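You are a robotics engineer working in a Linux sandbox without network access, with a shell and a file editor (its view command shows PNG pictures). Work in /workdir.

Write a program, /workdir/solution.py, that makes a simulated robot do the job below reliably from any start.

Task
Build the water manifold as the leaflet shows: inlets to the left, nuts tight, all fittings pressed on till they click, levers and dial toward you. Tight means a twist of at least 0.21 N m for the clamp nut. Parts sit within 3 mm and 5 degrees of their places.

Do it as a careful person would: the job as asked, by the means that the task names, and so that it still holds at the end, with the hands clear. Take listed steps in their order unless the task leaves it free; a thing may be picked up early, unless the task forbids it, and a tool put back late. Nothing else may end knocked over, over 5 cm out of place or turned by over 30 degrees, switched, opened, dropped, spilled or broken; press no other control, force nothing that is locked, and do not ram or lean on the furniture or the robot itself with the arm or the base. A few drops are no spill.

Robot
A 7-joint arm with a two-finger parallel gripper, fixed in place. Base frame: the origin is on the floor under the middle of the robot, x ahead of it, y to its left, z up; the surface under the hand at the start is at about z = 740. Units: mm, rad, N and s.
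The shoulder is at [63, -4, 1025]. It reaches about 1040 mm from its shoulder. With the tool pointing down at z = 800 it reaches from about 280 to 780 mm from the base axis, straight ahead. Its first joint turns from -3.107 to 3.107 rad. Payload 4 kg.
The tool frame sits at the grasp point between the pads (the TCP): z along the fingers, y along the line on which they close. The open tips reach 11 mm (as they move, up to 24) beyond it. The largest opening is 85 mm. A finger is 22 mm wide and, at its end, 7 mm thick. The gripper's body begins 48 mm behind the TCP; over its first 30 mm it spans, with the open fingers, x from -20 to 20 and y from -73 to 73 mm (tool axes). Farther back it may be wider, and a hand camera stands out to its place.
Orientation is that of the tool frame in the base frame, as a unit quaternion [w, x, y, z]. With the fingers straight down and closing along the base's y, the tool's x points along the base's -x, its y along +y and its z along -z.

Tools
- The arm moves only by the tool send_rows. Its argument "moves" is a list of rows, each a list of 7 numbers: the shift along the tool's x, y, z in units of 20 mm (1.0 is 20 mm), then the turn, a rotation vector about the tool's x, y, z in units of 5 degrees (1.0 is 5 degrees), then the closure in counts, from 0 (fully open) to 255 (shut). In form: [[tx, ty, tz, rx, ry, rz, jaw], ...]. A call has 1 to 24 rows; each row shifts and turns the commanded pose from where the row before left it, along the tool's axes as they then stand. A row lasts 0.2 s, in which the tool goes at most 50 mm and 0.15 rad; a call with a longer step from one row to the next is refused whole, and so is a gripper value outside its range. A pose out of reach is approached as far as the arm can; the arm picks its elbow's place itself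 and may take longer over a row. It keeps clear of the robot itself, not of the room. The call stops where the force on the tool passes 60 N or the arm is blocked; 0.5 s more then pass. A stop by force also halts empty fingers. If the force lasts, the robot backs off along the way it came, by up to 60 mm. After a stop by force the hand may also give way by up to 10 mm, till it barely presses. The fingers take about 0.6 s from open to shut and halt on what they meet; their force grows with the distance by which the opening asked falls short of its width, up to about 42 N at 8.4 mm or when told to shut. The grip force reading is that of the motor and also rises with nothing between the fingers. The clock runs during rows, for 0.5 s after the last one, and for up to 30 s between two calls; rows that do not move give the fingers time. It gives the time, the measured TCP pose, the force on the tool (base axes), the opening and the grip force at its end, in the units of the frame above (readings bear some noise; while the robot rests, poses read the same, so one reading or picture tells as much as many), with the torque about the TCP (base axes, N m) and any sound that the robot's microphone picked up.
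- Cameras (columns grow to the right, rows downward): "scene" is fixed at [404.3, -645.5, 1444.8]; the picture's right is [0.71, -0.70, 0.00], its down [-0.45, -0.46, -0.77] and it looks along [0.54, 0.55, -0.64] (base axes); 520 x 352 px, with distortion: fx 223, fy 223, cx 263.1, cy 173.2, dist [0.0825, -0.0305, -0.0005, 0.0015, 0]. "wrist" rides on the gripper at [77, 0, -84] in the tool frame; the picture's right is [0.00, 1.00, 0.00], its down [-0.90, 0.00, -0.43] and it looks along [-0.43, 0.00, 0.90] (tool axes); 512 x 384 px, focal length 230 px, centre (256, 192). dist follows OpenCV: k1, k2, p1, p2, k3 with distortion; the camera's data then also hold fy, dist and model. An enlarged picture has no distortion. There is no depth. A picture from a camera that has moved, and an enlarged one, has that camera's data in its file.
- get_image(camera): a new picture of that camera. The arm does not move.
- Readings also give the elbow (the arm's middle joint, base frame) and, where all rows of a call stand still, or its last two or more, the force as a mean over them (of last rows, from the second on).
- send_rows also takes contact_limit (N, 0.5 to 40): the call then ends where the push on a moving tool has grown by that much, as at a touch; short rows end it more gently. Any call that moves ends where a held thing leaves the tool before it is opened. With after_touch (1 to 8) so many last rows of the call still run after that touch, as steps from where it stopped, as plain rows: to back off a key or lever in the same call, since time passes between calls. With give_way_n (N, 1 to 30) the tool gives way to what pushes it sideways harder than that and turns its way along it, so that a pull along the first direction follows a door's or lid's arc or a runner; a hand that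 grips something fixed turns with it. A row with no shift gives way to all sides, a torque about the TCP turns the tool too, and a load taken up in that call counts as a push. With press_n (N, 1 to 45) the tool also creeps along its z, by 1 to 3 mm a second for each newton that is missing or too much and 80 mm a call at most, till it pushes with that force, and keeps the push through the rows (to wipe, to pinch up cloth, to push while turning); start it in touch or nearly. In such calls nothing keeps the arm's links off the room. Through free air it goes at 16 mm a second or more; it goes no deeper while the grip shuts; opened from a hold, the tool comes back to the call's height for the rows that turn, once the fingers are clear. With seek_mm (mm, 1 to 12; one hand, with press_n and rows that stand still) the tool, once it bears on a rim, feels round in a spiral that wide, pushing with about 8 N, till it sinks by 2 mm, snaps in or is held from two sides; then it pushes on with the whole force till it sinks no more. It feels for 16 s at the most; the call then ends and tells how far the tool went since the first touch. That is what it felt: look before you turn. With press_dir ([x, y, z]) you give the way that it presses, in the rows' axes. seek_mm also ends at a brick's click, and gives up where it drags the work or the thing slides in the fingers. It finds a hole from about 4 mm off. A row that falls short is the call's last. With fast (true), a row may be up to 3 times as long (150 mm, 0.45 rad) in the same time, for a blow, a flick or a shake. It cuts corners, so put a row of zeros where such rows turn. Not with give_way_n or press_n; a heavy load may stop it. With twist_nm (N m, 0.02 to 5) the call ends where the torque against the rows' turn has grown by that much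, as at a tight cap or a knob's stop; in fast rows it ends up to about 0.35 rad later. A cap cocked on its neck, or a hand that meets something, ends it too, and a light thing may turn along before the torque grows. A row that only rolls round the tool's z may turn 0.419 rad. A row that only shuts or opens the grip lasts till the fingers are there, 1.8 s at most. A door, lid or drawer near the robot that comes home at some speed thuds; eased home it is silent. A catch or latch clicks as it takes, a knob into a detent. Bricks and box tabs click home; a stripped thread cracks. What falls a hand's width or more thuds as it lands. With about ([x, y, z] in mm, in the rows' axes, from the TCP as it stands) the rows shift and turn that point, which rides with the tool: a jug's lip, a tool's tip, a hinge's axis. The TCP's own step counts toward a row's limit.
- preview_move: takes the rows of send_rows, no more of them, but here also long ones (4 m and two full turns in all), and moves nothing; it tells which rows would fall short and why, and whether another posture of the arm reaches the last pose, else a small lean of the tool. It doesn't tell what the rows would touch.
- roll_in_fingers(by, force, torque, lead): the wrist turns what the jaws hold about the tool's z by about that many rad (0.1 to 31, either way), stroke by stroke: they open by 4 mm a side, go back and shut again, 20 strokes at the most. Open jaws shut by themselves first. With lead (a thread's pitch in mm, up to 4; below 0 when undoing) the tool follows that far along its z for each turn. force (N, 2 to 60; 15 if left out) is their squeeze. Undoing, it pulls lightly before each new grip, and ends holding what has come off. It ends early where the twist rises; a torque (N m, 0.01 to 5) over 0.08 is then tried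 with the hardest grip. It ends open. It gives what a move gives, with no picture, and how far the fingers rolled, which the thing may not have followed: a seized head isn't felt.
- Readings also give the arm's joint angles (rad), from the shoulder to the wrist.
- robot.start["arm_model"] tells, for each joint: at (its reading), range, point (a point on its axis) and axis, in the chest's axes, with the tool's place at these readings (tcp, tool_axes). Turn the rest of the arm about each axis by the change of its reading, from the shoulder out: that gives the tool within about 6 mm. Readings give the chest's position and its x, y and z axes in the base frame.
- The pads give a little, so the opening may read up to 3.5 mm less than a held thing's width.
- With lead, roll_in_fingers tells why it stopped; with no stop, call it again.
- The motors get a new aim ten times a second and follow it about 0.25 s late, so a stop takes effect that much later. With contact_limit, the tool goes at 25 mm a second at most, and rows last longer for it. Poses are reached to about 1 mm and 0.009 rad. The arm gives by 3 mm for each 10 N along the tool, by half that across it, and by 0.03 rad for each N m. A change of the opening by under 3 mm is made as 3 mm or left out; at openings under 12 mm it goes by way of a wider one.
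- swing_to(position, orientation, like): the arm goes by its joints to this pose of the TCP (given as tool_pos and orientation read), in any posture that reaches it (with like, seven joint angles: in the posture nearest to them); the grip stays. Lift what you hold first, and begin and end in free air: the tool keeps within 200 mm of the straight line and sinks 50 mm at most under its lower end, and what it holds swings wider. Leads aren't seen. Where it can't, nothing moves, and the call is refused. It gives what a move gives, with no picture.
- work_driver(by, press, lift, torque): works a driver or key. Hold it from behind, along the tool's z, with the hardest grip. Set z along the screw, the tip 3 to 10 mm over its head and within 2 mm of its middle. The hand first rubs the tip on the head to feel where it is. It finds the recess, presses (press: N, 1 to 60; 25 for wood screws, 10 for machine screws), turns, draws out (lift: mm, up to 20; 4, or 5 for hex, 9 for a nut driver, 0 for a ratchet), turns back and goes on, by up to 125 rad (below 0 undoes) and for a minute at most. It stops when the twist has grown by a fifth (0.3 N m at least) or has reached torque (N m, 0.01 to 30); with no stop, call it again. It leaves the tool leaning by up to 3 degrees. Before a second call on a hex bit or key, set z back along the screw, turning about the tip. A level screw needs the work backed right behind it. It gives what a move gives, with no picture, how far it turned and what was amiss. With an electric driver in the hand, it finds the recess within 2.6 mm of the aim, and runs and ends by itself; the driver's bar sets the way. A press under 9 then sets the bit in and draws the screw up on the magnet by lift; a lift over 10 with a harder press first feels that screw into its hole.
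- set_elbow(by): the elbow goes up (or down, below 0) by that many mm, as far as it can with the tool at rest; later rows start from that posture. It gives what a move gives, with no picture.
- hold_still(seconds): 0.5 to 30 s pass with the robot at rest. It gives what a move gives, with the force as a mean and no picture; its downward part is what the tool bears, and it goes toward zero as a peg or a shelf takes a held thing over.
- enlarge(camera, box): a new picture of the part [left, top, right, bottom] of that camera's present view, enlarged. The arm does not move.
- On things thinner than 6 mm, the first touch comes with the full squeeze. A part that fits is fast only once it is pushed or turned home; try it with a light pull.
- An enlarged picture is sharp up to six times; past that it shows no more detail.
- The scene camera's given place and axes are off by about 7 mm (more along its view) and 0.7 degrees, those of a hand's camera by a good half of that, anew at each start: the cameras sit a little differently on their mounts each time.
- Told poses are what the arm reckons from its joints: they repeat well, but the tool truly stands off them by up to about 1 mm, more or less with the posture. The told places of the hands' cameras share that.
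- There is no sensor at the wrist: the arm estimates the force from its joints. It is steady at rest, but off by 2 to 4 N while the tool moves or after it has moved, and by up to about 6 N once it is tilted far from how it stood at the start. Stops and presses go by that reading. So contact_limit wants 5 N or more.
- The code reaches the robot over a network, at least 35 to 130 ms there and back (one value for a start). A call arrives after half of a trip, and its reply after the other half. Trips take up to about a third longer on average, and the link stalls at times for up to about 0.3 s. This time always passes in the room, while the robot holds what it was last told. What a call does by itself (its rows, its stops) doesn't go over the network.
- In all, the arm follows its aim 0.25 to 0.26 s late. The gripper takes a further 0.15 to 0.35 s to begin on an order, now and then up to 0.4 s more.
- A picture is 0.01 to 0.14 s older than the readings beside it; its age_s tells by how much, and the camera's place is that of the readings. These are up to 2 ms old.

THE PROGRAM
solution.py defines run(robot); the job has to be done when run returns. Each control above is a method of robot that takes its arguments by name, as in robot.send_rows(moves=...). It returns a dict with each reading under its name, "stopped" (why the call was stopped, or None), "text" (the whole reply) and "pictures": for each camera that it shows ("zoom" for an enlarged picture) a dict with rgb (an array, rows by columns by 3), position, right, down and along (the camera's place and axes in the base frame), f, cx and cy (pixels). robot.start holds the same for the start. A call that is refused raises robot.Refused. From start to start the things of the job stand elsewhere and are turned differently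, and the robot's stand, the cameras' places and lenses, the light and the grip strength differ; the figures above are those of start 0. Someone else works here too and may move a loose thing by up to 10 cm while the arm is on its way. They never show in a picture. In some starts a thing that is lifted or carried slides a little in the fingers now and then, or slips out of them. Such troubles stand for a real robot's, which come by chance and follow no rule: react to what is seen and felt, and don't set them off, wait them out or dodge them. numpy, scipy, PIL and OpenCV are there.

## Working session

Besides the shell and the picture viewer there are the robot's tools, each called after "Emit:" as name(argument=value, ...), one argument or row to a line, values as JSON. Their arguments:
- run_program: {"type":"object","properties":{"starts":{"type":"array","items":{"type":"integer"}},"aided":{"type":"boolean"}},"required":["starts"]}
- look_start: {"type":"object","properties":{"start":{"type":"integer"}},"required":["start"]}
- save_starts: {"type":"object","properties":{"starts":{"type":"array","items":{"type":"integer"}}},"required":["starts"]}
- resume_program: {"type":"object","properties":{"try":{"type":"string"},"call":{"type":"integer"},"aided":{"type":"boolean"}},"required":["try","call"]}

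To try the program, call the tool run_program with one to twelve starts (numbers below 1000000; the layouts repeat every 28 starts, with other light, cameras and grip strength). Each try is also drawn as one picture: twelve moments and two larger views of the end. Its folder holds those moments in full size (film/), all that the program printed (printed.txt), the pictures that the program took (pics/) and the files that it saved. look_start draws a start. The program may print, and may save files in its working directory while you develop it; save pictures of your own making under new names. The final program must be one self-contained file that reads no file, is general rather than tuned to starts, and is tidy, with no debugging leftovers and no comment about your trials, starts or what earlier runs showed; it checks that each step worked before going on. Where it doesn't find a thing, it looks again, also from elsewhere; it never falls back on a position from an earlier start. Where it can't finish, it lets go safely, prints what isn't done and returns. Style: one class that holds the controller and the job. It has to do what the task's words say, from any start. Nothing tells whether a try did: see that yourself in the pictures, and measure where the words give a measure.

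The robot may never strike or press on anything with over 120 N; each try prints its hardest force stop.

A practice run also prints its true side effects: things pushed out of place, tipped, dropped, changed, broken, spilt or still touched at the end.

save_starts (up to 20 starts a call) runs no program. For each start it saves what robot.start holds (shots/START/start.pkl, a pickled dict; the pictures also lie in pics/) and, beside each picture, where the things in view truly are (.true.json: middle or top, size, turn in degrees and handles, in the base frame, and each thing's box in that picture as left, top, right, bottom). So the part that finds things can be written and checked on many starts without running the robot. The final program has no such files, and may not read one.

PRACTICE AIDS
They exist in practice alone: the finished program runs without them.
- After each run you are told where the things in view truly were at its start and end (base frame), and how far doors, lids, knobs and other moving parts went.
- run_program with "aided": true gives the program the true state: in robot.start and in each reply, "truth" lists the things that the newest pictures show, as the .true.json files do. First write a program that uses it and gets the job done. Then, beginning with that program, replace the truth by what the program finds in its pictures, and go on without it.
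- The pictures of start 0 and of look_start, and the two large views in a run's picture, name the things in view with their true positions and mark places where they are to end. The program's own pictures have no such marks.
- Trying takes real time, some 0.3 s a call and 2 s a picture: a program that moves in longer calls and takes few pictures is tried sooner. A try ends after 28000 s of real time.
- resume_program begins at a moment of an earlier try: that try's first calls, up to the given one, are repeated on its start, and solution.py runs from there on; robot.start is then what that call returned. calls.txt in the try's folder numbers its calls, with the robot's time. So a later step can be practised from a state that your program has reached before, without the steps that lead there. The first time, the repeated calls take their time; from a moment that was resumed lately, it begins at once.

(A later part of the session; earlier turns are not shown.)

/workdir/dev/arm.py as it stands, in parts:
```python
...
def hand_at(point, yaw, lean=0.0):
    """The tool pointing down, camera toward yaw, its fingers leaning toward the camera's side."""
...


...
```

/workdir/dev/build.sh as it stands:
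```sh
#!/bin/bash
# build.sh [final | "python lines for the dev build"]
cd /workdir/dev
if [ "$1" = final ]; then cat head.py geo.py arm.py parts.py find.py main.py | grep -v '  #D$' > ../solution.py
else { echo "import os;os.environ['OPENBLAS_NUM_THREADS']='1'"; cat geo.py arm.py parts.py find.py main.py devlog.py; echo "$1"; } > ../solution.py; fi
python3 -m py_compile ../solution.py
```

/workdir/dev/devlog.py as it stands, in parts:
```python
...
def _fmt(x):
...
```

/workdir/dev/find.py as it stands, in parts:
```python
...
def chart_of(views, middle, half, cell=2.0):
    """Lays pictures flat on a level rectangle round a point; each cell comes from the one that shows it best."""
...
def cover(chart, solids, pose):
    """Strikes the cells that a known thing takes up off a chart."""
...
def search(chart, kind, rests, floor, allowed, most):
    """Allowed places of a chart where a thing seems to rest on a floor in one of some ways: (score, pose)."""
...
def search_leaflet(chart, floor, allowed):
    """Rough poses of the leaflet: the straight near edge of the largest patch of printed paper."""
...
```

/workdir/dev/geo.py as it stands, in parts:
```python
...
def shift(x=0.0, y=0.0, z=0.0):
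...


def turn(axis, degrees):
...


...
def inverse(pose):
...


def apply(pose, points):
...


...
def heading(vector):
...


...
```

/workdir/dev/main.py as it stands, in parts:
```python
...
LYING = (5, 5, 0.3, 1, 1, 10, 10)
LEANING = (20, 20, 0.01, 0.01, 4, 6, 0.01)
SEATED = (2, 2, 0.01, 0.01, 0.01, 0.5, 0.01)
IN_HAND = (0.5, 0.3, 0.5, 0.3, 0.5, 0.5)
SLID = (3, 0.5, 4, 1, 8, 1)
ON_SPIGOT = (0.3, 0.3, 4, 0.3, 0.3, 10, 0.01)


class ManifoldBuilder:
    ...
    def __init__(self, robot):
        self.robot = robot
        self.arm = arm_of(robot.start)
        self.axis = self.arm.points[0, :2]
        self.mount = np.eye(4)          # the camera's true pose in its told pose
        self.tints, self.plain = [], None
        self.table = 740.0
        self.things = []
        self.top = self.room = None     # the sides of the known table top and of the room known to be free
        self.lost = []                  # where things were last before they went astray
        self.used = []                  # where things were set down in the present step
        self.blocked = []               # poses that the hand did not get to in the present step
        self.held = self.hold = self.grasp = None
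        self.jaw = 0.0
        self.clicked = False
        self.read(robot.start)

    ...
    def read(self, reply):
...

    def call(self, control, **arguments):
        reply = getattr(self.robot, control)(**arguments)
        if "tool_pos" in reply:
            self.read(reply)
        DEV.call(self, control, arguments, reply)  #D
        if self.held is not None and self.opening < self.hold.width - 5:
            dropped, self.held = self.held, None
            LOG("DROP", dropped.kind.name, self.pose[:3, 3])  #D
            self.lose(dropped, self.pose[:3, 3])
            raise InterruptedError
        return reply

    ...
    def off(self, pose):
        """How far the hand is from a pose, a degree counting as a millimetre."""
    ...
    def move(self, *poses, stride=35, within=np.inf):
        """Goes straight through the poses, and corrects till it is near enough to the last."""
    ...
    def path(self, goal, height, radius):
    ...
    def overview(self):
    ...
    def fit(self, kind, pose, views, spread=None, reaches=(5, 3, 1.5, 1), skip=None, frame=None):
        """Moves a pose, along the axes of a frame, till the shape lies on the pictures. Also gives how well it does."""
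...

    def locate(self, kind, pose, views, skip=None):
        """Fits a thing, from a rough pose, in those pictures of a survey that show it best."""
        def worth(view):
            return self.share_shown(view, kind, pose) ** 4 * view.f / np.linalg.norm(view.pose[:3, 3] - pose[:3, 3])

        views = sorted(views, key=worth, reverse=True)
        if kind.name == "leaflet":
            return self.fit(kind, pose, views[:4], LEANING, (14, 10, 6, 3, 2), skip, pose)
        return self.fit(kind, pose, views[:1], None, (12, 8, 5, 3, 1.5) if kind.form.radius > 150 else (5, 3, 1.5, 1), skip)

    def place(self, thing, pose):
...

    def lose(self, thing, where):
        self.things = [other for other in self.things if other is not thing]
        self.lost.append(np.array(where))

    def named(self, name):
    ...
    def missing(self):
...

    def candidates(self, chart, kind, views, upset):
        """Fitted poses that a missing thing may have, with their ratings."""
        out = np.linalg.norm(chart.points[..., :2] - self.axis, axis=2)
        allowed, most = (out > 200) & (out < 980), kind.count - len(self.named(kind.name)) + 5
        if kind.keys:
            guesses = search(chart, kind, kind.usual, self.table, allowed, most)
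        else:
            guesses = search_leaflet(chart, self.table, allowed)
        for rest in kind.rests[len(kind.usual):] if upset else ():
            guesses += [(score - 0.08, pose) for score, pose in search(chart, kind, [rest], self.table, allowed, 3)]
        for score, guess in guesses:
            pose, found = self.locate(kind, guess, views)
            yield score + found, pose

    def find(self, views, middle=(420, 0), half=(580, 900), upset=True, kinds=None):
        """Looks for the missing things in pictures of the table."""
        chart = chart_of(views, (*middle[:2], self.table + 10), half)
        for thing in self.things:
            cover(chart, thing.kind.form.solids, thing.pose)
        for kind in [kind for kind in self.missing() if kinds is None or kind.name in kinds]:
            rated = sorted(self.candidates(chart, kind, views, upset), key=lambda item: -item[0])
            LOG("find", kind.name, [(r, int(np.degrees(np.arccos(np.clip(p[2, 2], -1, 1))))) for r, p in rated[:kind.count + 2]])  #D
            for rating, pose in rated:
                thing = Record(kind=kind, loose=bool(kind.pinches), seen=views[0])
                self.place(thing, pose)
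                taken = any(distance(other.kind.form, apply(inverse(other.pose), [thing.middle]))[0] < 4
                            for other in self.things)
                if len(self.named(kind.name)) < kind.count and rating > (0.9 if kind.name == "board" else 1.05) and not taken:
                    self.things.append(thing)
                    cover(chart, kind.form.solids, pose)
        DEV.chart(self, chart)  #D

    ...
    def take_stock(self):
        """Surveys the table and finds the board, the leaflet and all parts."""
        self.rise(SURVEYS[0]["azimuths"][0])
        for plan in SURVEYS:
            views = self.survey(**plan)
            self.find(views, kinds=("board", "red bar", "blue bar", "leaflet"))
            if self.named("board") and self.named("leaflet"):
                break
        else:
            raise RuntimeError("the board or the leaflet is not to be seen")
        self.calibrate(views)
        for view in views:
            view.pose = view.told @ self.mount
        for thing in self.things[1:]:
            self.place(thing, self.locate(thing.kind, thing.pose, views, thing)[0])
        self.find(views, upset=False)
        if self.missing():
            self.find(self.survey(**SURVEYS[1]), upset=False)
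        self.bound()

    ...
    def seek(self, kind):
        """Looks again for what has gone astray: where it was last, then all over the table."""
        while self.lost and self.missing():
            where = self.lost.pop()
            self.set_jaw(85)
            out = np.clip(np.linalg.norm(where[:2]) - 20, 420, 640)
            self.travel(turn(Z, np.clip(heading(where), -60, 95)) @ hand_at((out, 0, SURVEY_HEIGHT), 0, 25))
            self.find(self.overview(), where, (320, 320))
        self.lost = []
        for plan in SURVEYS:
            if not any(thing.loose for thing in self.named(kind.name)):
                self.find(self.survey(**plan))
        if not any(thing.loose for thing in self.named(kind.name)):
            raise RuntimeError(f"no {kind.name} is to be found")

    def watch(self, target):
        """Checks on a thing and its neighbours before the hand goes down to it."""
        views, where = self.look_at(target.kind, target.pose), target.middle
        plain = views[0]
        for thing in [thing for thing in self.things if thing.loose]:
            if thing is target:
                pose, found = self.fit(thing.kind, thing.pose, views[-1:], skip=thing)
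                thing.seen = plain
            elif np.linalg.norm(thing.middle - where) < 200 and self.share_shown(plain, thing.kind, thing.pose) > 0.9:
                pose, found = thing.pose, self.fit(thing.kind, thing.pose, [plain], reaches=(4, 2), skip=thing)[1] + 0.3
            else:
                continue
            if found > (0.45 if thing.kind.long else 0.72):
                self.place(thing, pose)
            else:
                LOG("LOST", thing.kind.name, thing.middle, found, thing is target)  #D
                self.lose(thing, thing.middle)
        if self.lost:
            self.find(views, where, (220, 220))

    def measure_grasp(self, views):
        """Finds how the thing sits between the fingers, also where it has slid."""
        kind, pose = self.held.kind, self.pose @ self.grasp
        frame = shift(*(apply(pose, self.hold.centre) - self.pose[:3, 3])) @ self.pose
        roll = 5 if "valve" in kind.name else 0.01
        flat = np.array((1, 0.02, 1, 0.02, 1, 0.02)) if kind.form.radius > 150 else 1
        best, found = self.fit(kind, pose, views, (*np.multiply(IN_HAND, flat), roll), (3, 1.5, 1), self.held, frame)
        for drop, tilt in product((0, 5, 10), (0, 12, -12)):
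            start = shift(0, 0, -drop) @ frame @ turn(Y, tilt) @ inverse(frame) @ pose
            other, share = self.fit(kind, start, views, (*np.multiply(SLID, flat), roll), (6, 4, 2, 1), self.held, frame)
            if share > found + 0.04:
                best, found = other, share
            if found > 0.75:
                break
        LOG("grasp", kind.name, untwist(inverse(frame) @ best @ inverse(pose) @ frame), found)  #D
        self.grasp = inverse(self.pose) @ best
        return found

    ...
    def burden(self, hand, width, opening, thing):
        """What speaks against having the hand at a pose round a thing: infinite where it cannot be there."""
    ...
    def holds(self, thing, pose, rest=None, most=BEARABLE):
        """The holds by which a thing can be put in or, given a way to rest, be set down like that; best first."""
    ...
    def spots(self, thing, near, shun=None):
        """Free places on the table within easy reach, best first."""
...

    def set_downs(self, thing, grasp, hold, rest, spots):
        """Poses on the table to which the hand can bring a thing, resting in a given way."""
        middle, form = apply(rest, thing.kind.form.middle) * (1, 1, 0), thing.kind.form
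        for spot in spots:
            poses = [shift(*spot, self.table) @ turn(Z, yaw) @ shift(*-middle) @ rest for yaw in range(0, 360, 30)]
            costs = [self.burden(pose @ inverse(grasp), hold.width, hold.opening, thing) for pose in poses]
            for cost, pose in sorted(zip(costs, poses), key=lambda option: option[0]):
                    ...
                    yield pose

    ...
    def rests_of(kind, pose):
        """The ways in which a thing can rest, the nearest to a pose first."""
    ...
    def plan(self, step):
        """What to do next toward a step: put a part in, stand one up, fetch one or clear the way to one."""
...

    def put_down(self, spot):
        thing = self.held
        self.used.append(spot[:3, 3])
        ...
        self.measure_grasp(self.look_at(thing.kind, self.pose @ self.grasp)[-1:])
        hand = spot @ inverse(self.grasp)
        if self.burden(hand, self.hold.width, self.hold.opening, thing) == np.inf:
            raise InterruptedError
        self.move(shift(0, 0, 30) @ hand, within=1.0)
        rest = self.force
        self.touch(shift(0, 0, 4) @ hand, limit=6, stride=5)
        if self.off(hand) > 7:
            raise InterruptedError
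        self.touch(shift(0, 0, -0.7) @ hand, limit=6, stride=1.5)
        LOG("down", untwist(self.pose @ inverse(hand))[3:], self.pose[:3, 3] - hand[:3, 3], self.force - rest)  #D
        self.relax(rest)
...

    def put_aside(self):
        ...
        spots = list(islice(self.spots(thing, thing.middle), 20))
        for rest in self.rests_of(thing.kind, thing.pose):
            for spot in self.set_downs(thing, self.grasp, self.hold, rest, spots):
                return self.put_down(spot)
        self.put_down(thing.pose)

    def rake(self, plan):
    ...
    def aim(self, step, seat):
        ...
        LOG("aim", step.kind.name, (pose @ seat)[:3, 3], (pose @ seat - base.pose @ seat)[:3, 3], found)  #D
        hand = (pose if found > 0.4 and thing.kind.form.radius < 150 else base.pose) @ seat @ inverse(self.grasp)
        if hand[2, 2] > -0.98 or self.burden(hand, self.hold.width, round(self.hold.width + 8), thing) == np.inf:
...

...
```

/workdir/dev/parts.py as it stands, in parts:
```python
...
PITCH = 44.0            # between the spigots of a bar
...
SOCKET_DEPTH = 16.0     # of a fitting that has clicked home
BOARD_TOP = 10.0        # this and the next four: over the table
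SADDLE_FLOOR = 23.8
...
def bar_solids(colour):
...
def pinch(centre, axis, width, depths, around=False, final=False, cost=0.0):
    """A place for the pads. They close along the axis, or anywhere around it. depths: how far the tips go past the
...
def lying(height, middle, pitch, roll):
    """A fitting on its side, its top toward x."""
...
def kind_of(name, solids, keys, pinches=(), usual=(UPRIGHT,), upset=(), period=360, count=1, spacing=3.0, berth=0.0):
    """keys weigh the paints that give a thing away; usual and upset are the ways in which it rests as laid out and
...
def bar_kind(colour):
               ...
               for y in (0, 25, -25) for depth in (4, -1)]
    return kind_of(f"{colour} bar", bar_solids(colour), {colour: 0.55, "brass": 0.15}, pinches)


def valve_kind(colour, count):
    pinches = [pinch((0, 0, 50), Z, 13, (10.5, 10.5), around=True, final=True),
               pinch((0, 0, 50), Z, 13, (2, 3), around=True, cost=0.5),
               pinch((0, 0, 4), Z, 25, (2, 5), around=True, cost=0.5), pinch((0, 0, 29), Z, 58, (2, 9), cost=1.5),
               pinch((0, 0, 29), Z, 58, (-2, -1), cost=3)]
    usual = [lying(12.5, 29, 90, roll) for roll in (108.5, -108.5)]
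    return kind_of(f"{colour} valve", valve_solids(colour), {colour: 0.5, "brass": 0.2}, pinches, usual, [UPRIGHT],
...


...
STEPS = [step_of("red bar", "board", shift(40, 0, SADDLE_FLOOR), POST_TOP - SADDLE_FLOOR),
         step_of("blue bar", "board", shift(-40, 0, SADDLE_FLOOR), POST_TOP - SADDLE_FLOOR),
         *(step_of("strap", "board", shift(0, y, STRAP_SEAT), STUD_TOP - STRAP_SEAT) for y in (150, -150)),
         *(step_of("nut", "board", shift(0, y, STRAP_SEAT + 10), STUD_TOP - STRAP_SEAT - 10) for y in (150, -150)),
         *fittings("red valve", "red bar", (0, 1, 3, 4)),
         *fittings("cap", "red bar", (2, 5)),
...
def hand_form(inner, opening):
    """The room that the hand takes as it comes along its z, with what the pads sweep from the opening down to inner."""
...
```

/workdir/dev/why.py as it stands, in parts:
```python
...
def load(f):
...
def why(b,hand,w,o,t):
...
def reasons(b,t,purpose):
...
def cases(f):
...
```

```bash
cd /workdir && cat > /tmp/c5.py <<'E'
exec(open('/workdir/dev/why.py').read())
np.set_printoptions(precision=1,suppress=True)
b=load('/workdir/runs/026_start7/state16.pkl')
B=b.named('board')[0];print(B.pose[:3,3],heading(B.pose[:3,0]))
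for t in b.things:
    if t.loose: print(t.kind.name,t.middle,apply(inverse(B.pose),t.middle),t.pose[:3,2],t.pose[:3,0],[reasons(b,t,q) for q in ('stand','fetch')])
E
timeout 100 python3 /tmp/c5.py; grep -n 'DROP\|find\|LOST' runs/026_start7/log.txt | cut -c1-150 | tail -22; python3 dev/mont.py 2 1 $(ls runs/026_start7/pics/*.png | sed -n '3p;13p')
```

```text
[461.   99.8 739.8] -0.18345867742869995
gauge [ 418.  -179.2  751.1] [ -42.1 -279.2   11.3] [-1.   0.2 -0.1] [-0.1  0.   1. ] [{'ik': 14, 'self': 2}, {'ok5': 8, 'ok4': 16, 'ok3': 18, 'self': 262, 'ok2': 44, 'ok7': 6, 'ik': 88, 'ok11': 4, 'ok16': 2, 'ok12': 4, 'ok6': 12, 'ok15': 2, 'ok30': 2, 'ok33': 2, 'ok14': 2, 'iklift': 2, 'ikhover': 10, 'ok9': 4, 'ok29': 2, 'ok184': 2, 'gap:nut': 4, 'gap:board': 8}]
blue valve [364.9   5.2 752.6] [-95.9 -94.9  12.8] [ 0.3 -1.  -0. ] [-1.  -0.3 -0.1] [{'self': 15, 'gap:board': 9}, {'self': 45, 'gap:board': 25, 'gap:blue valve': 12, 'ok9': 1, 'ok8': 2, 'ok7': 1, 'ok6': 3, 'ok4': 1, 'ik': 56, 'gap:strap': 2}]
1:#23 25s p15 find board ((1.13 0) (0.79 0) (0.73 0))
2:#23 25s p15 find red bar ((1.17 0) (1.02 0) (0.79 0))
3:#23 25s p15 find blue bar ((1.16 0) (0.84 0) (0.81 0))
4:#23 25s p15 find leaflet ((1.47 5) (1.47 5) (1.10 2))
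6:#37 56s p20 find red valve ((1.44 89) (1.39 90) (1.36 90) (1.29 89) (0.83 90) (0.75 90))
7:#37 56s p20 find blue valve ((1.44 89) (1.39 89) (1.31 90) (1.21 89) (0.97 89) (0.75 90) (0.73 90))
8:#37 56s p20 find gauge ((1.47 94) (0.80 94) (0.70 94))
9:#37 56s p20 find nut ((1.78 0) (1.60 0) (0.91 0) (0.73 0))
10:#37 56s p20 find cap ((1.49 0) (1.46 0) (0.87 0) (0.83 0))
11:#37 56s p20 find strap ((1.45 0) (1.45 0) (0.90 0) (0.90 0))
16:#66 86s p38 find blue valve ((1.14 90) (0.65 90) (0.48 89))
79:#243 688s p70 DROP red valve [448.1 388.0 796.2]
81:#249 695s p73 find red valve ((1.36 90) (0.65 0) (0.64 90) (0.57 0) (0.57 90) (0.48 0))
130:#422 923s p99 DROP red valve [362.2 501.1 867.3]
132:#428 929s p102 find red valve ((1.51 90) (0.90 90) (0.76 0) (0.65 0) (0.50 90) (0.47 0))
137:#439 946s p104 DROP red valve [489.3 483.2 867.5]
139:#445 954s p107 find red valve ((1.34 90) (0.73 90) (0.63 0) (0.61 89) (0.53 0) (0.41 0))
144:#458 976s p109 DROP red valve [449.8 431.5 922.3]
146:#463 983s p112 find red valve ((1.43 89) (0.72 89) (0.66 0) (0.63 0) (0.60 90) (0.41 0))
```

View /tmp/a.png

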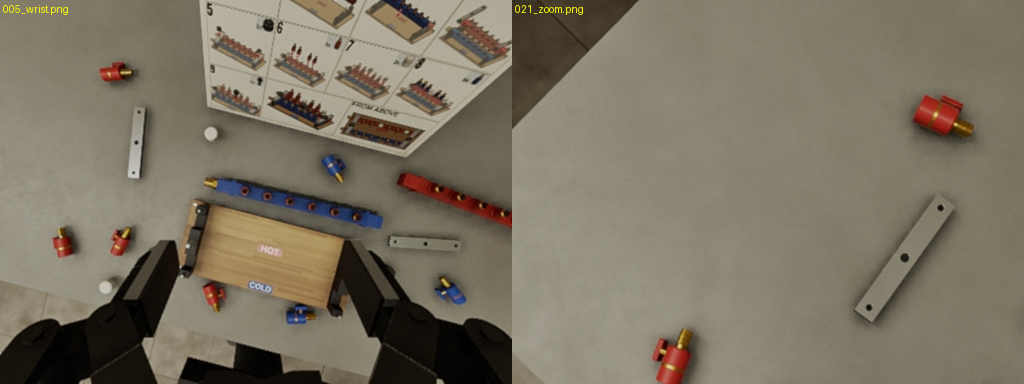

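```bash
cd /workdir && tail -6 runs/026_start7/log.txt | cut -c1-200; cat > /tmp/c5.py <<'E'
exec(open('/workdir/dev/why.py').read())
np.set_printoptions(precision=1,suppress=True)
b=load('/workdir/runs/026_start7/state16.pkl')
t=[t for t in b.named('blue valve') if t.loose][0]
try: p=b.plan(STEPS[16]);print(p.spot,p.hold)
except Exception as e: print(e)
for rest in b.rests_of(t.kind,t.pose)[:2]:
    for h in b.holds(t,t.pose,rest): print(h.centre,h.width,h.opening,'%.1f'%h.cost,heading(h.hand[:3,0]).round(),np.degrees(np.arccos(-h.hand[2,2])).round(), len(list(b.set_downs(t,inverse(h.hand)@t.pose,h,rest,list(islice(b.spots(t,t.middle),14))))))
E
timeout 200 python3 /tmp/c5.py
```

```text
#1020 1774s p206 plan gauge [418.1 -180.7 750.9] (to [536.7 -211.1 753.6] lying) yaw -10 lean 0 w 55 q [0.0 -0.0 0.7 0.3]
#1027 1784s p206 pick gauge 40.00 [0.9 -0.1 -0.3 0.2 0.4 -0.5]
#1032 1791s p208 grasp gauge [-2.1 0.2 2.1 -0.0 -0.4 0.2] 0.97
#1035 1796s p208 down [0.1 0.1 -0.0] [0.7 -0.9 -0.7] [-0.2 0.8 0.4]
#1038 1800s p208 TROUBLE RuntimeError('no blue valve can be taken from where it lies') ((build 1600) (do_step 1577) (advance 1544) (plan 1301))
#1039 1804s p208 end
[[  -0.    -0.9   -0.5  536.7]
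 [  -0.1    0.5   -0.9 -211.1]
 [   1.     0.    -0.1  753.6]
 [   0.     0.     0.     1. ]] namespace(hand=array([[   1. ,   -0.2,   -0. ,  404.8],
       [  -0.2,   -1. ,   -0. , -176.8],
       [   0. ,    0. ,   -1. ,  766.7],
       [   0. ,    0. ,    0. ,    1. ]]), width=40, opening=55, centre=(0, 0, 47), cost=np.float64(1.2017463532047297))
(0, 0, 4) 25 32 11.3 106.0 25.0 0
(0, 0, 4) 25 40 12.0 106.0 25.0 0
(0, 0, 4) 25 40 12.7 106.0 15.0 0
(0, 0, 4) 25 32 13.0 106.0 15.0 0
(0, 0, 4) 25 32 13.4 -74.0 25.0 0
(0, 0, 4) 25 40 14.1 -74.0 15.0 0
(0, 0, 4) 25 40 14.1 -74.0 25.0 0
(0, 0, 4) 25 32 14.4 -74.0 15.0 0
(0, 0, 4) 25 32 17.5 106.0 35.0 0
```

```bash
cd /workdir && cat > /tmp/e.py <<'E'
import sys;sys.path.insert(0,'dev');from ed import *
sub('main.py',[
('''        flat = np.array((1, 0.02, 1, 0.02, 1, 0.02)) if kind.form.radius > 150 else 1
        best, found = self.fit(kind, pose, views, (*np.multiply(IN_HAND, flat), roll), (3, 1.5, 1), self.held, frame)
''','''        firm, slid = (BAR_IN_HAND, BAR_SLID) if "bar" in kind.name else (IN_HAND, SLID)
        best, found = self.fit(kind, pose, views, (*firm, roll), (4, 3, 1.5, 1), self.held, frame)
'''),
("(*np.multiply(SLID, flat), roll)","(*slid, roll)"),
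('''SLID = (3, 0.5, 4, 1, 8, 1)
''','''SLID = (3, 0.5, 4, 1, 8, 1)
BAR_IN_HAND = (0.1, 2, 0.5, 0.01, 0.1, 0.5)
BAR_SLID = (3, 2, 4, 0.01, 8, 0.5)
'''),
("(pose if found > 0.4 and thing.kind.form.radius < 150 else base.pose)","(pose if found > 0.4 else base.pose)"),
])
E
python3 /tmp/e.py; dev/build.sh; cat > /tmp/c1.py <<'E'
exec(open('/workdir/dev/why.py').read())
np.set_printoptions(precision=1,suppress=True)
def LOG(*a): print(s,n,*[_fmt(x) for x in a])
for s in (1,2,3,6,8,9):
  seen=set()
  for tag,n,b,k in cases(f'/workdir/runs/026_start{s}/cases.pkl'):
    if 'bar' in b.held.kind.name and b.held.kind.name not in seen: seen.add(b.held.kind.name);b.measure_grasp(k['views'])
E
timeout 300 python3 /tmp/c1.py; for f in runs/02[2-6]*/log.txt; do grep -B3 DROP $f | grep 'pick\|DROP\|grasp' | awk '{printf "%s %s %s %s; ", $1,$2,$4,$5} /DROP/{print ""}'; done
```

```text
1 51 grasp red bar [-0.2 0.3 2.2 -0.0 -0.5 -0.1] 0.81
1 92 grasp blue bar [0.0 -0.3 0.1 -0.0 -0.0 0.1] 0.81
2 50 grasp red bar [-1.5 0.9 1.9 -0.0 -0.7 0.0] 0.79
2 75 grasp blue bar [-0.6 0.6 0.1 0.0 -0.3 0.0] 0.90
3 53 grasp red bar [-0.4 0.5 0.5 -0.0 -2.1 -0.3] 0.78
3 85 grasp blue bar [-1.1 0.9 1.3 0.0 1.0 0.1] 0.79
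6 55 grasp red bar [-2.8 2.3 0.9 -0.0 -3.0 -0.4] 0.81
6 110 grasp blue bar [-0.1 1.7 -0.2 -0.0 0.0 -0.4] 0.79
8 55 grasp red bar [0.3 -0.3 0.5 -0.0 -1.3 -0.1] 0.85
8 82 grasp blue bar [-0.0 -0.9 0.2 -0.0 -0.0 -0.1] 0.84
9 56 grasp red bar [0.7 1.5 0.4 0.0 -1.1 -0.1] 0.87
9 86 grasp blue bar [0.0 1.0 0.5 0.0 -0.0 0.2] 0.83
#48 81s pick red; #50 84s DROP red; 
#334 842s pick red; #336 845s DROP red; 
#486 1057s pick red; #488 1060s DROP red; 
#793 1470s grasp blue; #797 1485s DROP blue; 
#813 1508s pick blue; #815 1511s DROP blue; 
#1254 2142s pick blue; #1255 2143s DROP blue; 
#400 867s pick red; #402 870s DROP red; 
#529 1047s pick red; #531 1049s DROP red; 
#477 1025s pick red; #480 1031s DROP red; 
#813 1485s pick blue; #816 1490s DROP blue; 
#929 1646s pick blue; #932 1652s DROP blue; 
#242 687s pick red; #243 688s DROP red; 
#420 920s pick red; #422 923s DROP red; 
#437 943s pick red; #439 946s DROP red; 
#455 970s pick red; #458 976s DROP red; 
#229 677s pick red; #233 687s DROP red; 
#317 797s pick red; #319 800s DROP red; 
```

```bash
cd /workdir && python3 - <<'E'
import re,glob,collections
C=collections.Counter();D=collections.Counter()
for f in sorted(glob.glob('runs/02[2-6]*/log.txt')):
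    L=open(f).read().splitlines();key=None;slides=[]
    for l in L:
        m=re.search(r'plan (.*?) \[.*?\] (.*) yaw -?\d+ lean (\d+) w (\d+)',l)
        if m: plan=(m[1].split()[-1],'mount' if m[2]=='mount' else m[2].split()[-1],int(m[3])//10*10)
        m=re.search(r' pick .* (\d+\.\d+) \[',l)
        if m: key=plan+(round(float(m[1])/4)*4,);C[key]+=1;first=True
        if 'DROP' in l: D[key]+=1
        m=re.search(r' grasp (.*?) \[(.*?)\]',l)
        if m and 'bar' not in m[1]:
            v=list(map(float,m[2].split()))
            if max(map(abs,v[:3]))>2.5 or abs(v[4])>4: slides.append('%s%s(%.0f,%.0f,%.0f)'%(m[1].split()[-1][0],key[1][0],v[0],v[2],v[4]))
    print(f.split('/')[1],sum('DROP' in l for l in L),' '.join(slides))
for k in sorted(C): print(k,C[k],D[k])
E
```

```text
023_start0 0 
024_start0 0 
024_start19 6 
025_start1 0 nu(3,-0,0) cu(5,-4,-7)
025_start2 0 
025_start3 0 
025_start4 0 
025_start5 2 cl(-8,27,-43) cu(-10,12,5) gu(-0,4,-1) gm(-1,3,2)
025_start6 0 
026_start1 0 cu(5,-4,-7)
026_start2 3 
026_start3 0 vl(-2,3,2) gm(-3,3,1)
026_start4 0 vl(-3,1,-0) vl(-0,2,7)
026_start6 0 
026_start7 4 vl(-0,1,9)
026_start8 2 gm(-2,3,3)
026_start9 0 vl(-1,2,11) vl(-0,1,4) gu(-2,4,-2) gu(2,-4,2) gm(-3,2,2)
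('bar', 'mount', 0, 24) 29 0
('bar', 'mount', 0, 28) 3 1
('cap', 'lying)', 10, 24) 1 0
('cap', 'mount', 0, 0) 1 0
('cap', 'mount', 0, 24) 19 0
('cap', 'up)', 10, 24) 4 0
('cap', 'up)', 30, 24) 2 0
('gauge', 'lying)', 0, 40) 2 0
('gauge', 'lying)', 10, 0) 1 0
('gauge', 'lying)', 10, 40) 1 0
('gauge', 'mount', 0, 16) 5 0
('gauge', 'mount', 0, 20) 1 0
('gauge', 'up)', 30, 0) 1 0
('gauge', 'up)', 30, 40) 5 0
('gauge', 'up)', 40, 40) 1 0
('gauge', 'up)', 50, 40) 1 0
('nut', 'mount', 0, 32) 22 0
('nut', 'up)', 10, 32) 3 0
('strap', 'mount', 0, 20) 6 0
('strap', 'mount', 0, 24) 19 0
('strap', 'up)', 10, 0) 1 0
('strap', 'up)', 10, 20) 1 0
('strap', 'up)', 10, 24) 1 0
('strap', 'up)', 20, 24) 3 0
('strap', 'up)', 40, 24) 1 0
('valve', 'lying)', 0, 12) 1 0
('valve', 'lying)', 0, 16) 1 0
('valve', 'lying)', 0, 24) 52 4
('valve', 'lying)', 0, 56) 2 0
('valve', 'lying)', 10, 24) 3 0
('valve', 'lying)', 10, 60) 2 0
('valve', 'lying)', 20, 24) 2 0
('valve', 'lying)', 20, 56) 1 0
('valve', 'lying)', 30, 56) 2 0
('valve', 'lying)', 30, 60) 1 0
('valve', 'lying)', 40, 56) 1 1
('valve', 'mount', 0, 12) 92 0
('valve', 'up)', 20, 12) 61 7
('valve', 'up)', 30, 12) 31 3
('valve', 'up)', 30, 24) 1 1
('valve', 'up)', 40, 12) 2 0
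```

```bash
cd /workdir && cat > /tmp/e.py <<'E'
import sys;sys.path.insert(0,'dev');from ed import *
sub('parts.py',[
('''    return kind_of(f"{colour} bar", bar_solids(colour), {colour: 0.55, "brass": 0.15}, pinches)
''','''    pinches += [pinch((0, y, 39.5), Y, 14.6, (2, 6), cost=5) for y in (PITCH / 2, -PITCH / 2)]
    return kind_of(f"{colour} bar", bar_solids(colour), {colour: 0.55, "brass": 0.15}, pinches,
                   upset=[lying(16, 13, 90, roll) for roll in (0, 180)])
'''),
('''               pinch((0, 0, 50), Z, 13, (2, 3), around=True, cost=0.5),
               pinch((0, 0, 4), Z, 25, (2, 5), around=True, cost=0.5), pinch((0, 0, 29), Z, 58, (2, 9), cost=1.5),
               pinch((0, 0, 29), Z, 58, (-2, -1), cost=3)]
''','''               pinch((0, 0, 52.5), Z, 13, (4, 7), around=True), pinch((0, 0, 50), Z, 13, (1, 2), around=True, cost=2),
               pinch((0, 0, 4), Z, 25, (4, 9), around=True), pinch((0, 0, 4), Z, 25, (1, 1), around=True, cost=3),
               pinch((0, 0, 29), Z, 58, (2, 9), cost=1.5), pinch((0, 0, 29), Z, 58, (-2, -1), cost=4)]
'''),
])
sub('main.py',[
('''SLID = (3, 0.5, 4, 1, 8, 1)
BAR_IN_HAND = (0.1, 2, 0.5, 0.01, 0.1, 0.5)
BAR_SLID = (3, 2, 4, 0.01, 8, 0.5)
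''','''SLID = (0.5, 0.5, 4, 1, 8, 1)
BAR_IN_HAND = (0.1, 2, 0.5, 0.01, 0.1, 0.5)
BAR_SLID = (0.5, 2, 4, 0.01, 8, 0.5)
'''),
('''LEANING = (20''','''PROPPED = (5, 5, 3, 6, 6, 10, 5)
LEANING = (20'''),
("self.lost = []                  # where things were last before they went astray","self.lost = []                  # things that went astray, each where it was last"),
('''            self.lose(dropped, self.pose[:3, 3])
''','''            self.place(dropped, self.pose @ self.grasp)
            self.lose(dropped)
'''),
('''    def lose(self, thing, where):
        self.things = [other for other in self.things if other is not thing]
        self.lost.append(np.array(where))
''','''    def lose(self, thing):
        self.things = [other for other in self.things if other is not thing]
        self.lost.append(thing)
'''),
("self.lose(thing, thing.middle)","self.lose(thing)"),
('''            where = self.lost.pop()
''','''            where = self.lost[-1].middle
'''),
('''            self.find(self.overview(), where, (320, 320))
''','''            self.find(self.overview(), where, (320, 320))
            self.lost.pop()
'''),
('''        frame = shift(*(apply(pose, self.hold.centre) - self.pose[:3, 3])) @ self.pose
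''','''        frame = hand_at(apply(pose, self.hold.centre), heading(self.pose[:3, 1]) + 90)
'''),
('''    def locate(self, kind, pose, views, skip=None):
        """Fits a thing, from a rough pose, in those pictures of a survey that show it best."""
''','''    def locate(self, kind, pose, views, skip=None, spread=None):
        """Fits a thing, from a rough pose, in those pictures of a survey that show it best."""
'''),
('''        return self.fit(kind, pose, views[:1], None, (12, 8, 5, 3, 1.5) if kind.form.radius > 150 else (5, 3, 1.5, 1), skip)
''','''        reaches = (12, 8, 5, 3, 1.5) if kind.form.radius > 150 else (5, 3, 1.5, 1)
        return self.fit(kind, pose, views[:1], spread, reaches, skip)

    def locate_propped(self, kind, pose, views):
        """Fits a thing that may rest with one end on something else."""
        middle, tilt = apply(pose, kind.form.middle), np.degrees(9 / kind.form.radius)
        starts = [pose] + [shift(*(middle + 8 * Z)) @ turn(axis, tilt) @ shift(*-middle) @ pose
                           for axis in (X, -X, Y, -Y)]
        return max((self.locate(kind, start, views, spread=PROPPED) for start in starts), key=lambda fit: fit[1])
'''),
])
cut('main.py','    def candidates(','            LOG("find"','''    def candidates(self, chart, kind, views, upset):
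        """Fitted poses that a missing thing may have, with their ratings."""
        out = np.linalg.norm(chart.points[..., :2] - self.axis, axis=2)
        allowed, most = (out > 200) & (out < 980), kind.count - len(self.named(kind.name)) + 5
        floors = [(self.table, allowed)]
        for board in self.named("board"):
            on_board = np.all(np.abs(apply(inverse(board.pose), chart.points)[..., :2]) < BOARD_HALF, axis=2)
            floors = [(self.table, allowed & ~on_board), (self.table + BOARD_TOP, on_board)]
        if kind.keys:
            guesses = search(chart, kind, kind.usual, *floors[0], most)
        else:
            guesses = search_leaflet(chart, *floors[0])
        if upset and kind.pinches:
            searches = [([rest], *floor) for floor in floors for rest in kind.rests][len(kind.usual):]
            guesses += [(score - 0.08, pose) for how in searches for score, pose in search(chart, kind, *how, 2)]
            last = [(0.5, thing.pose) for thing in self.lost if thing.kind is kind]
            for score, guess in sorted(guesses, key=lambda guess: -guess[0])[:2] + last[-1:]:
                pose, found = self.locate_propped(kind, guess, views)
                yield score + found - 0.15, pose
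        for score, guess in guesses:
            pose, found = self.locate(kind, guess, views)
            yield score + found, pose

    def find(self, views, middle=(420, 0), half=(580, 900), upset=True, kinds=None):
        """Looks for the missing things in pictures of the table; for upset ones, also on the board."""
        chart = chart_of(views, (*middle[:2], self.table + BOARD_TOP), half)
        for thing in self.things:
            cover(chart, thing.kind.form.solids[upset and thing.kind.name == "board":], thing.pose)
        for kind in [kind for kind in self.missing() if kinds is None or kind.name in kinds]:
            rated = sorted(self.candidates(chart, kind, views, upset), key=lambda item: -item[0])
''')
sub('main.py',[
('''self.find(views, kinds=("board", "red bar", "blue bar", "leaflet"))''','''self.find(views, upset=False, kinds=("board", "red bar", "blue bar", "leaflet"))'''),
('''    def set_downs(self, thing, grasp, hold, rest, spots):
''','''    def setting(self, spot, grasp, hold):
        """The hand's pose that sets a thing on a spot, or just over it where the fingertips are in the way."""
        hand = spot @ inverse(grasp)
        dip = self.table + 0.7 - apply(hand, hand_form(hold.width, hold.opening).corners)[:, 2].min()
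        return shift(0, 0, np.clip(dip, 0, 6)) @ hand

    def set_downs(self, thing, grasp, hold, rest, spots):
'''),
("[self.burden(pose @ inverse(grasp), hold.width, hold.opening, thing) for pose in poses]","[self.burden(self.setting(pose, grasp, hold), hold.width, hold.opening, thing) for pose in poses]"),
('''    def put_down(self, spot):
''','''    def put_down(self, spot, anyhow=False):
'''),
('''        hand = spot @ inverse(self.grasp)
        if self.burden(hand, self.hold.width, self.hold.opening, thing) == np.inf:
            raise InterruptedError
        self.move(shift(0, 0, 30) @ hand, within=1.0)
''','''        hand = self.setting(spot, self.grasp, self.hold)
        if self.burden(hand, self.hold.width, self.hold.opening, thing) == np.inf and not anyhow:
            raise InterruptedError
        self.move(shift(0, 0, 30) @ hand, within=1.0)
'''),
('''        if self.off(hand) > 7:
            raise InterruptedError
''','''        if self.off(hand) > 7 and not anyhow:
            raise InterruptedError
'''),
('''        for rest in self.rests_of(thing.kind, thing.pose):
            for spot in self.set_downs(thing, self.grasp, self.hold, rest, spots):
                return self.put_down(spot)
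        self.put_down(thing.pose)
''','''        for rest in self.rests_of(thing.kind, self.pose @ self.grasp):
            for spot in self.set_downs(thing, self.grasp, self.hold, rest, spots):
                return self.put_down(spot, anyhow=True)
        self.put_down(thing.pose, anyhow=True)
'''),
])
sub('parts.py',[
('''BOARD_TOP = 10.0 ''','''BOARD_HALF = (75, 180)
BOARD_TOP = 10.0 '''),
])
E
python3 /tmp/e.py; dev/build.sh; for s in 3 8 9; do timeout 300 python3 dev/replay.py runs/026_start$s 2>&1 | tail -1 | cut -c1-80; done;  timeout 300 python3 dev/replay.py runs/025_start5 | tail -1
cat > /tmp/c1.py <<'E'
exec(open('/workdir/dev/why.py').read())
np.set_printoptions(precision=1,suppress=True)
def LOG(*a):
    global N
    N+=1
    if 'bar' in a[1] or np.abs(a[2][:3]).max()>1.8 or np.abs(a[2][3:]).max()>3.5 or a[3]<.6: print(s,n,k['caller'],*[_fmt(x) for x in a[1:]])
N=0
for s in ('026_start1','026_start3','026_start6','026_start8','026_start9','025_start5'):
  seen=set()
  for tag,n,b,k in cases(f'/workdir/runs/{s}/cases.pkl'):
    if 'bar' in b.held.kind.name:
        if b.held.kind.name in seen: continue
        seen.add(b.held.kind.name)
    b.measure_grasp(k['views'])
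print(N)
E
timeout 300 python3 /tmp/c1.py
```

```text
troubles 0 calls 1055 t 1813 cpu 35 wall 35
troubles 3 calls 1107 t 1868 cpu 39 wall 39
troubles 1 calls 1121 t 1957 cpu 40 wall 40
troubles 6 calls 1350 t 2175 cpu 58 wall 58
026_start1 51 aim red bar [-0.0 0.3 2.1 -0.0 -0.5 -0.1] 0.80
026_start1 92 aim blue bar [0.0 -0.3 0.1 -0.0 -0.0 0.1] 0.81
026_start3 53 aim red bar [0.1 0.3 1.6 -0.0 -0.9 -0.2] 0.72
026_start3 85 aim blue bar [-0.2 1.0 1.1 0.0 1.8 0.1] 0.74
026_start3 135 aim strap [0.5 1.0 2.3 0.3 -1.1 0.0] 0.94
026_start3 916 put_down blue valve [-1.5 0.6 2.5 2.9 2.6 -0.6] 0.97
026_start6 55 aim red bar [-0.0 2.1 0.3 -0.0 0.0 -0.3] 0.72
026_start6 110 aim blue bar [-0.1 1.7 -0.2 -0.0 0.0 -0.4] 0.80
026_start8 55 aim red bar [0.1 -0.3 0.5 -0.0 -1.5 -0.2] 0.85
026_start8 82 aim blue bar [-0.0 -0.9 0.2 -0.0 -0.0 -0.1] 0.84
026_start8 286 aim red valve [-0.3 -0.9 -3.5 -0.0 -1.3 3.7] 0.94
026_start8 742 aim blue valve [0.8 -0.7 0.3 0.3 0.4 3.7] 0.97
026_start8 1088 aim gauge [0.0 0.1 2.0 -0.5 1.2 -0.0] 0.96
026_start9 56 aim red bar [0.3 1.5 0.4 0.0 -1.6 -0.0] 0.82
026_start9 86 aim blue bar [0.0 1.0 0.5 0.0 -0.0 0.2] 0.82
026_start9 284 put_down red valve [-0.4 1.0 -1.8 0.6 0.0 -0.9] 0.87
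026_start9 774 put_down blue valve [-0.6 0.7 1.7 0.3 9.2 0.1] 0.85
026_start9 861 put_down blue valve [0.3 0.9 0.6 0.1 4.4 0.2] 0.93
026_start9 916 aim blue valve [1.9 0.6 1.2 -0.4 0.6 -0.5] 0.91
026_start9 1045 put_down gauge [2.1 1.2 1.7 -0.0 -1.5 0.5] 0.95
025_start5 80 aim red bar [0.0 0.6 0.3 0.0 -0.0 -0.0] 0.82
025_start5 112 aim blue bar [0.2 0.6 3.0 -0.0 -0.6 0.0] 0.85
025_start5 143 aim strap [2.0 -1.3 1.0 -0.3 -0.8 -0.1] 0.93
025_start5 422 put_down red valve [0.4 0.9 0.8 -4.3 -0.1 0.9] 0.99
025_start5 476 aim red valve [-1.5 -0.9 -0.6 0.4 -0.5 -5.5] 0.93
025_start5 603 aim red valve [-0.0 -0.8 0.1 0.3 0.1 -4.3] 0.93
025_start5 640 put_down red valve [0.3 1.0 0.3 -4.4 0.3 -0.5] 0.99
025_start5 778 put_down cap [-9.1 0.5 5.9 0.8 -76.2 -1.3] 0.59
025_start5 813 put_down cap [1.3 1.1 6.7 1.5 10.8 -0.1] 0.67
025_start5 1043 put_down blue valve [-1.9 0.3 0.2 -0.1 0.2 0.4] 0.98
025_start5 1089 aim blue valve [2.1 0.1 1.2 -0.3 0.6 0.4] 0.91
025_start5 1202 put_down blue valve [-0.0 -0.5 2.8 1.9 2.0 0.2] 0.97
025_start5 1308 put_down gauge [1.8 -0.4 -0.5 0.0 0.1 -0.1] 0.91
146
```

```bash
cd /workdir && awk '{n=substr($1,2)+0} n>=755 && n<=845' runs/025_start5/log.txt | cut -c1-140 | cut -d' ' -f1,4- | head -24; python3 dev/mont.py 3 0.66 $(ls runs/025_start5/fits/*_cap_* | awk -F/ '{split($NF,a,"_")} a[1]>=760 && a[1]<=815 && !(a[1] in s) {s[a[1]]; print}' | head -6)
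```

```text
#760 inspect cap [0.3 0.1 0.4 -0.0 -0.1 -0.3] 0.72
#760 == step 11 cap cpu 40.48
#760 plan cap [309.5 176.0 752.3] (to [473.5 371.2 752.3] lying) yaw 13 lean 14 w 40 q [0.0 -0.0 1.0 0.9]
#763 LOST cap [309.5 176.0 752.3] 0.54 True
#763 find cap ((0.42 0.64) (0.35 0.52) (0.31 0.27))
#763 TROUBLE InterruptedError() ((do_step 1546) (advance 1519) (watch 1101))
#764 plan cap [308.2 177.0 752.3] (to [473.5 371.2 752.3] lying) yaw 2 lean 14 w 40 q [0.2 -0.1 1.2 -0.1]
#767 plan cap [308.8 177.1 752.3] (to [473.5 371.2 752.3] lying) yaw 0 lean 14 w 40 q [0.2 -0.2 1.0 -0.2]
#773 pick cap 25.00 [-0.1 -0.3 0.1 0.1 -0.1 -0.1]
#778 grasp cap [-8.1 0.7 27.0 -0.6 -42.9 -0.8] 0.59
#781 down [0.1 0.0 0.1] [-0.0 -0.1 -1.0] [-0.9 0.0 1.4]
#784 plan cap [480.0 360.0 752.3] (to [480.0 360.0 739.8] up) yaw -59 lean 35 w 40 q [-0.7 -0.0 1.0 1.6]
#788 LOST cap [480.0 360.0 752.3] 0.15 True
#788 find cap ()
#788 TROUBLE InterruptedError() ((do_step 1546) (advance 1519) (watch 1101))
#794 find cap ((0.73 0.96) (0.19 0.29) (0.25 0.00))
#794 plan cap [505.3 349.5 752.3] (to [480.0 360.0 739.8] up) yaw 144 lean 35 w 40 q [-0.1 0.1 1.0 -0.1]
#798 plan cap [504.6 350.8 752.3] (to [540.0 360.0 739.8] up) yaw 144 lean 35 w 40 q [-0.2 0.8 1.2 0.9]
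#806 pick cap 25.00 [-0.7 0.6 0.1 -0.3 -0.2 0.2]
#809 elbow 1.49 [-0.1 1.2 -0.8 1.1 -0.2 1.1 1.9]
#810 elbow 0.97 [0.1 1.1 -0.2 1.2 -0.8 1.3 2.2]
#813 grasp cap [-9.8 0.3 12.2 0.1 4.9 0.0] 0.72
#816 down [0.1 0.1 -0.1] [0.6 -0.5 -0.3] [-0.2 -0.2 2.8]
#819 plan cap [540.0 360.0 752.7] mount yaw 119 lean 0 w 40 q [-0.1 -0.7 1.4 2.2]
```

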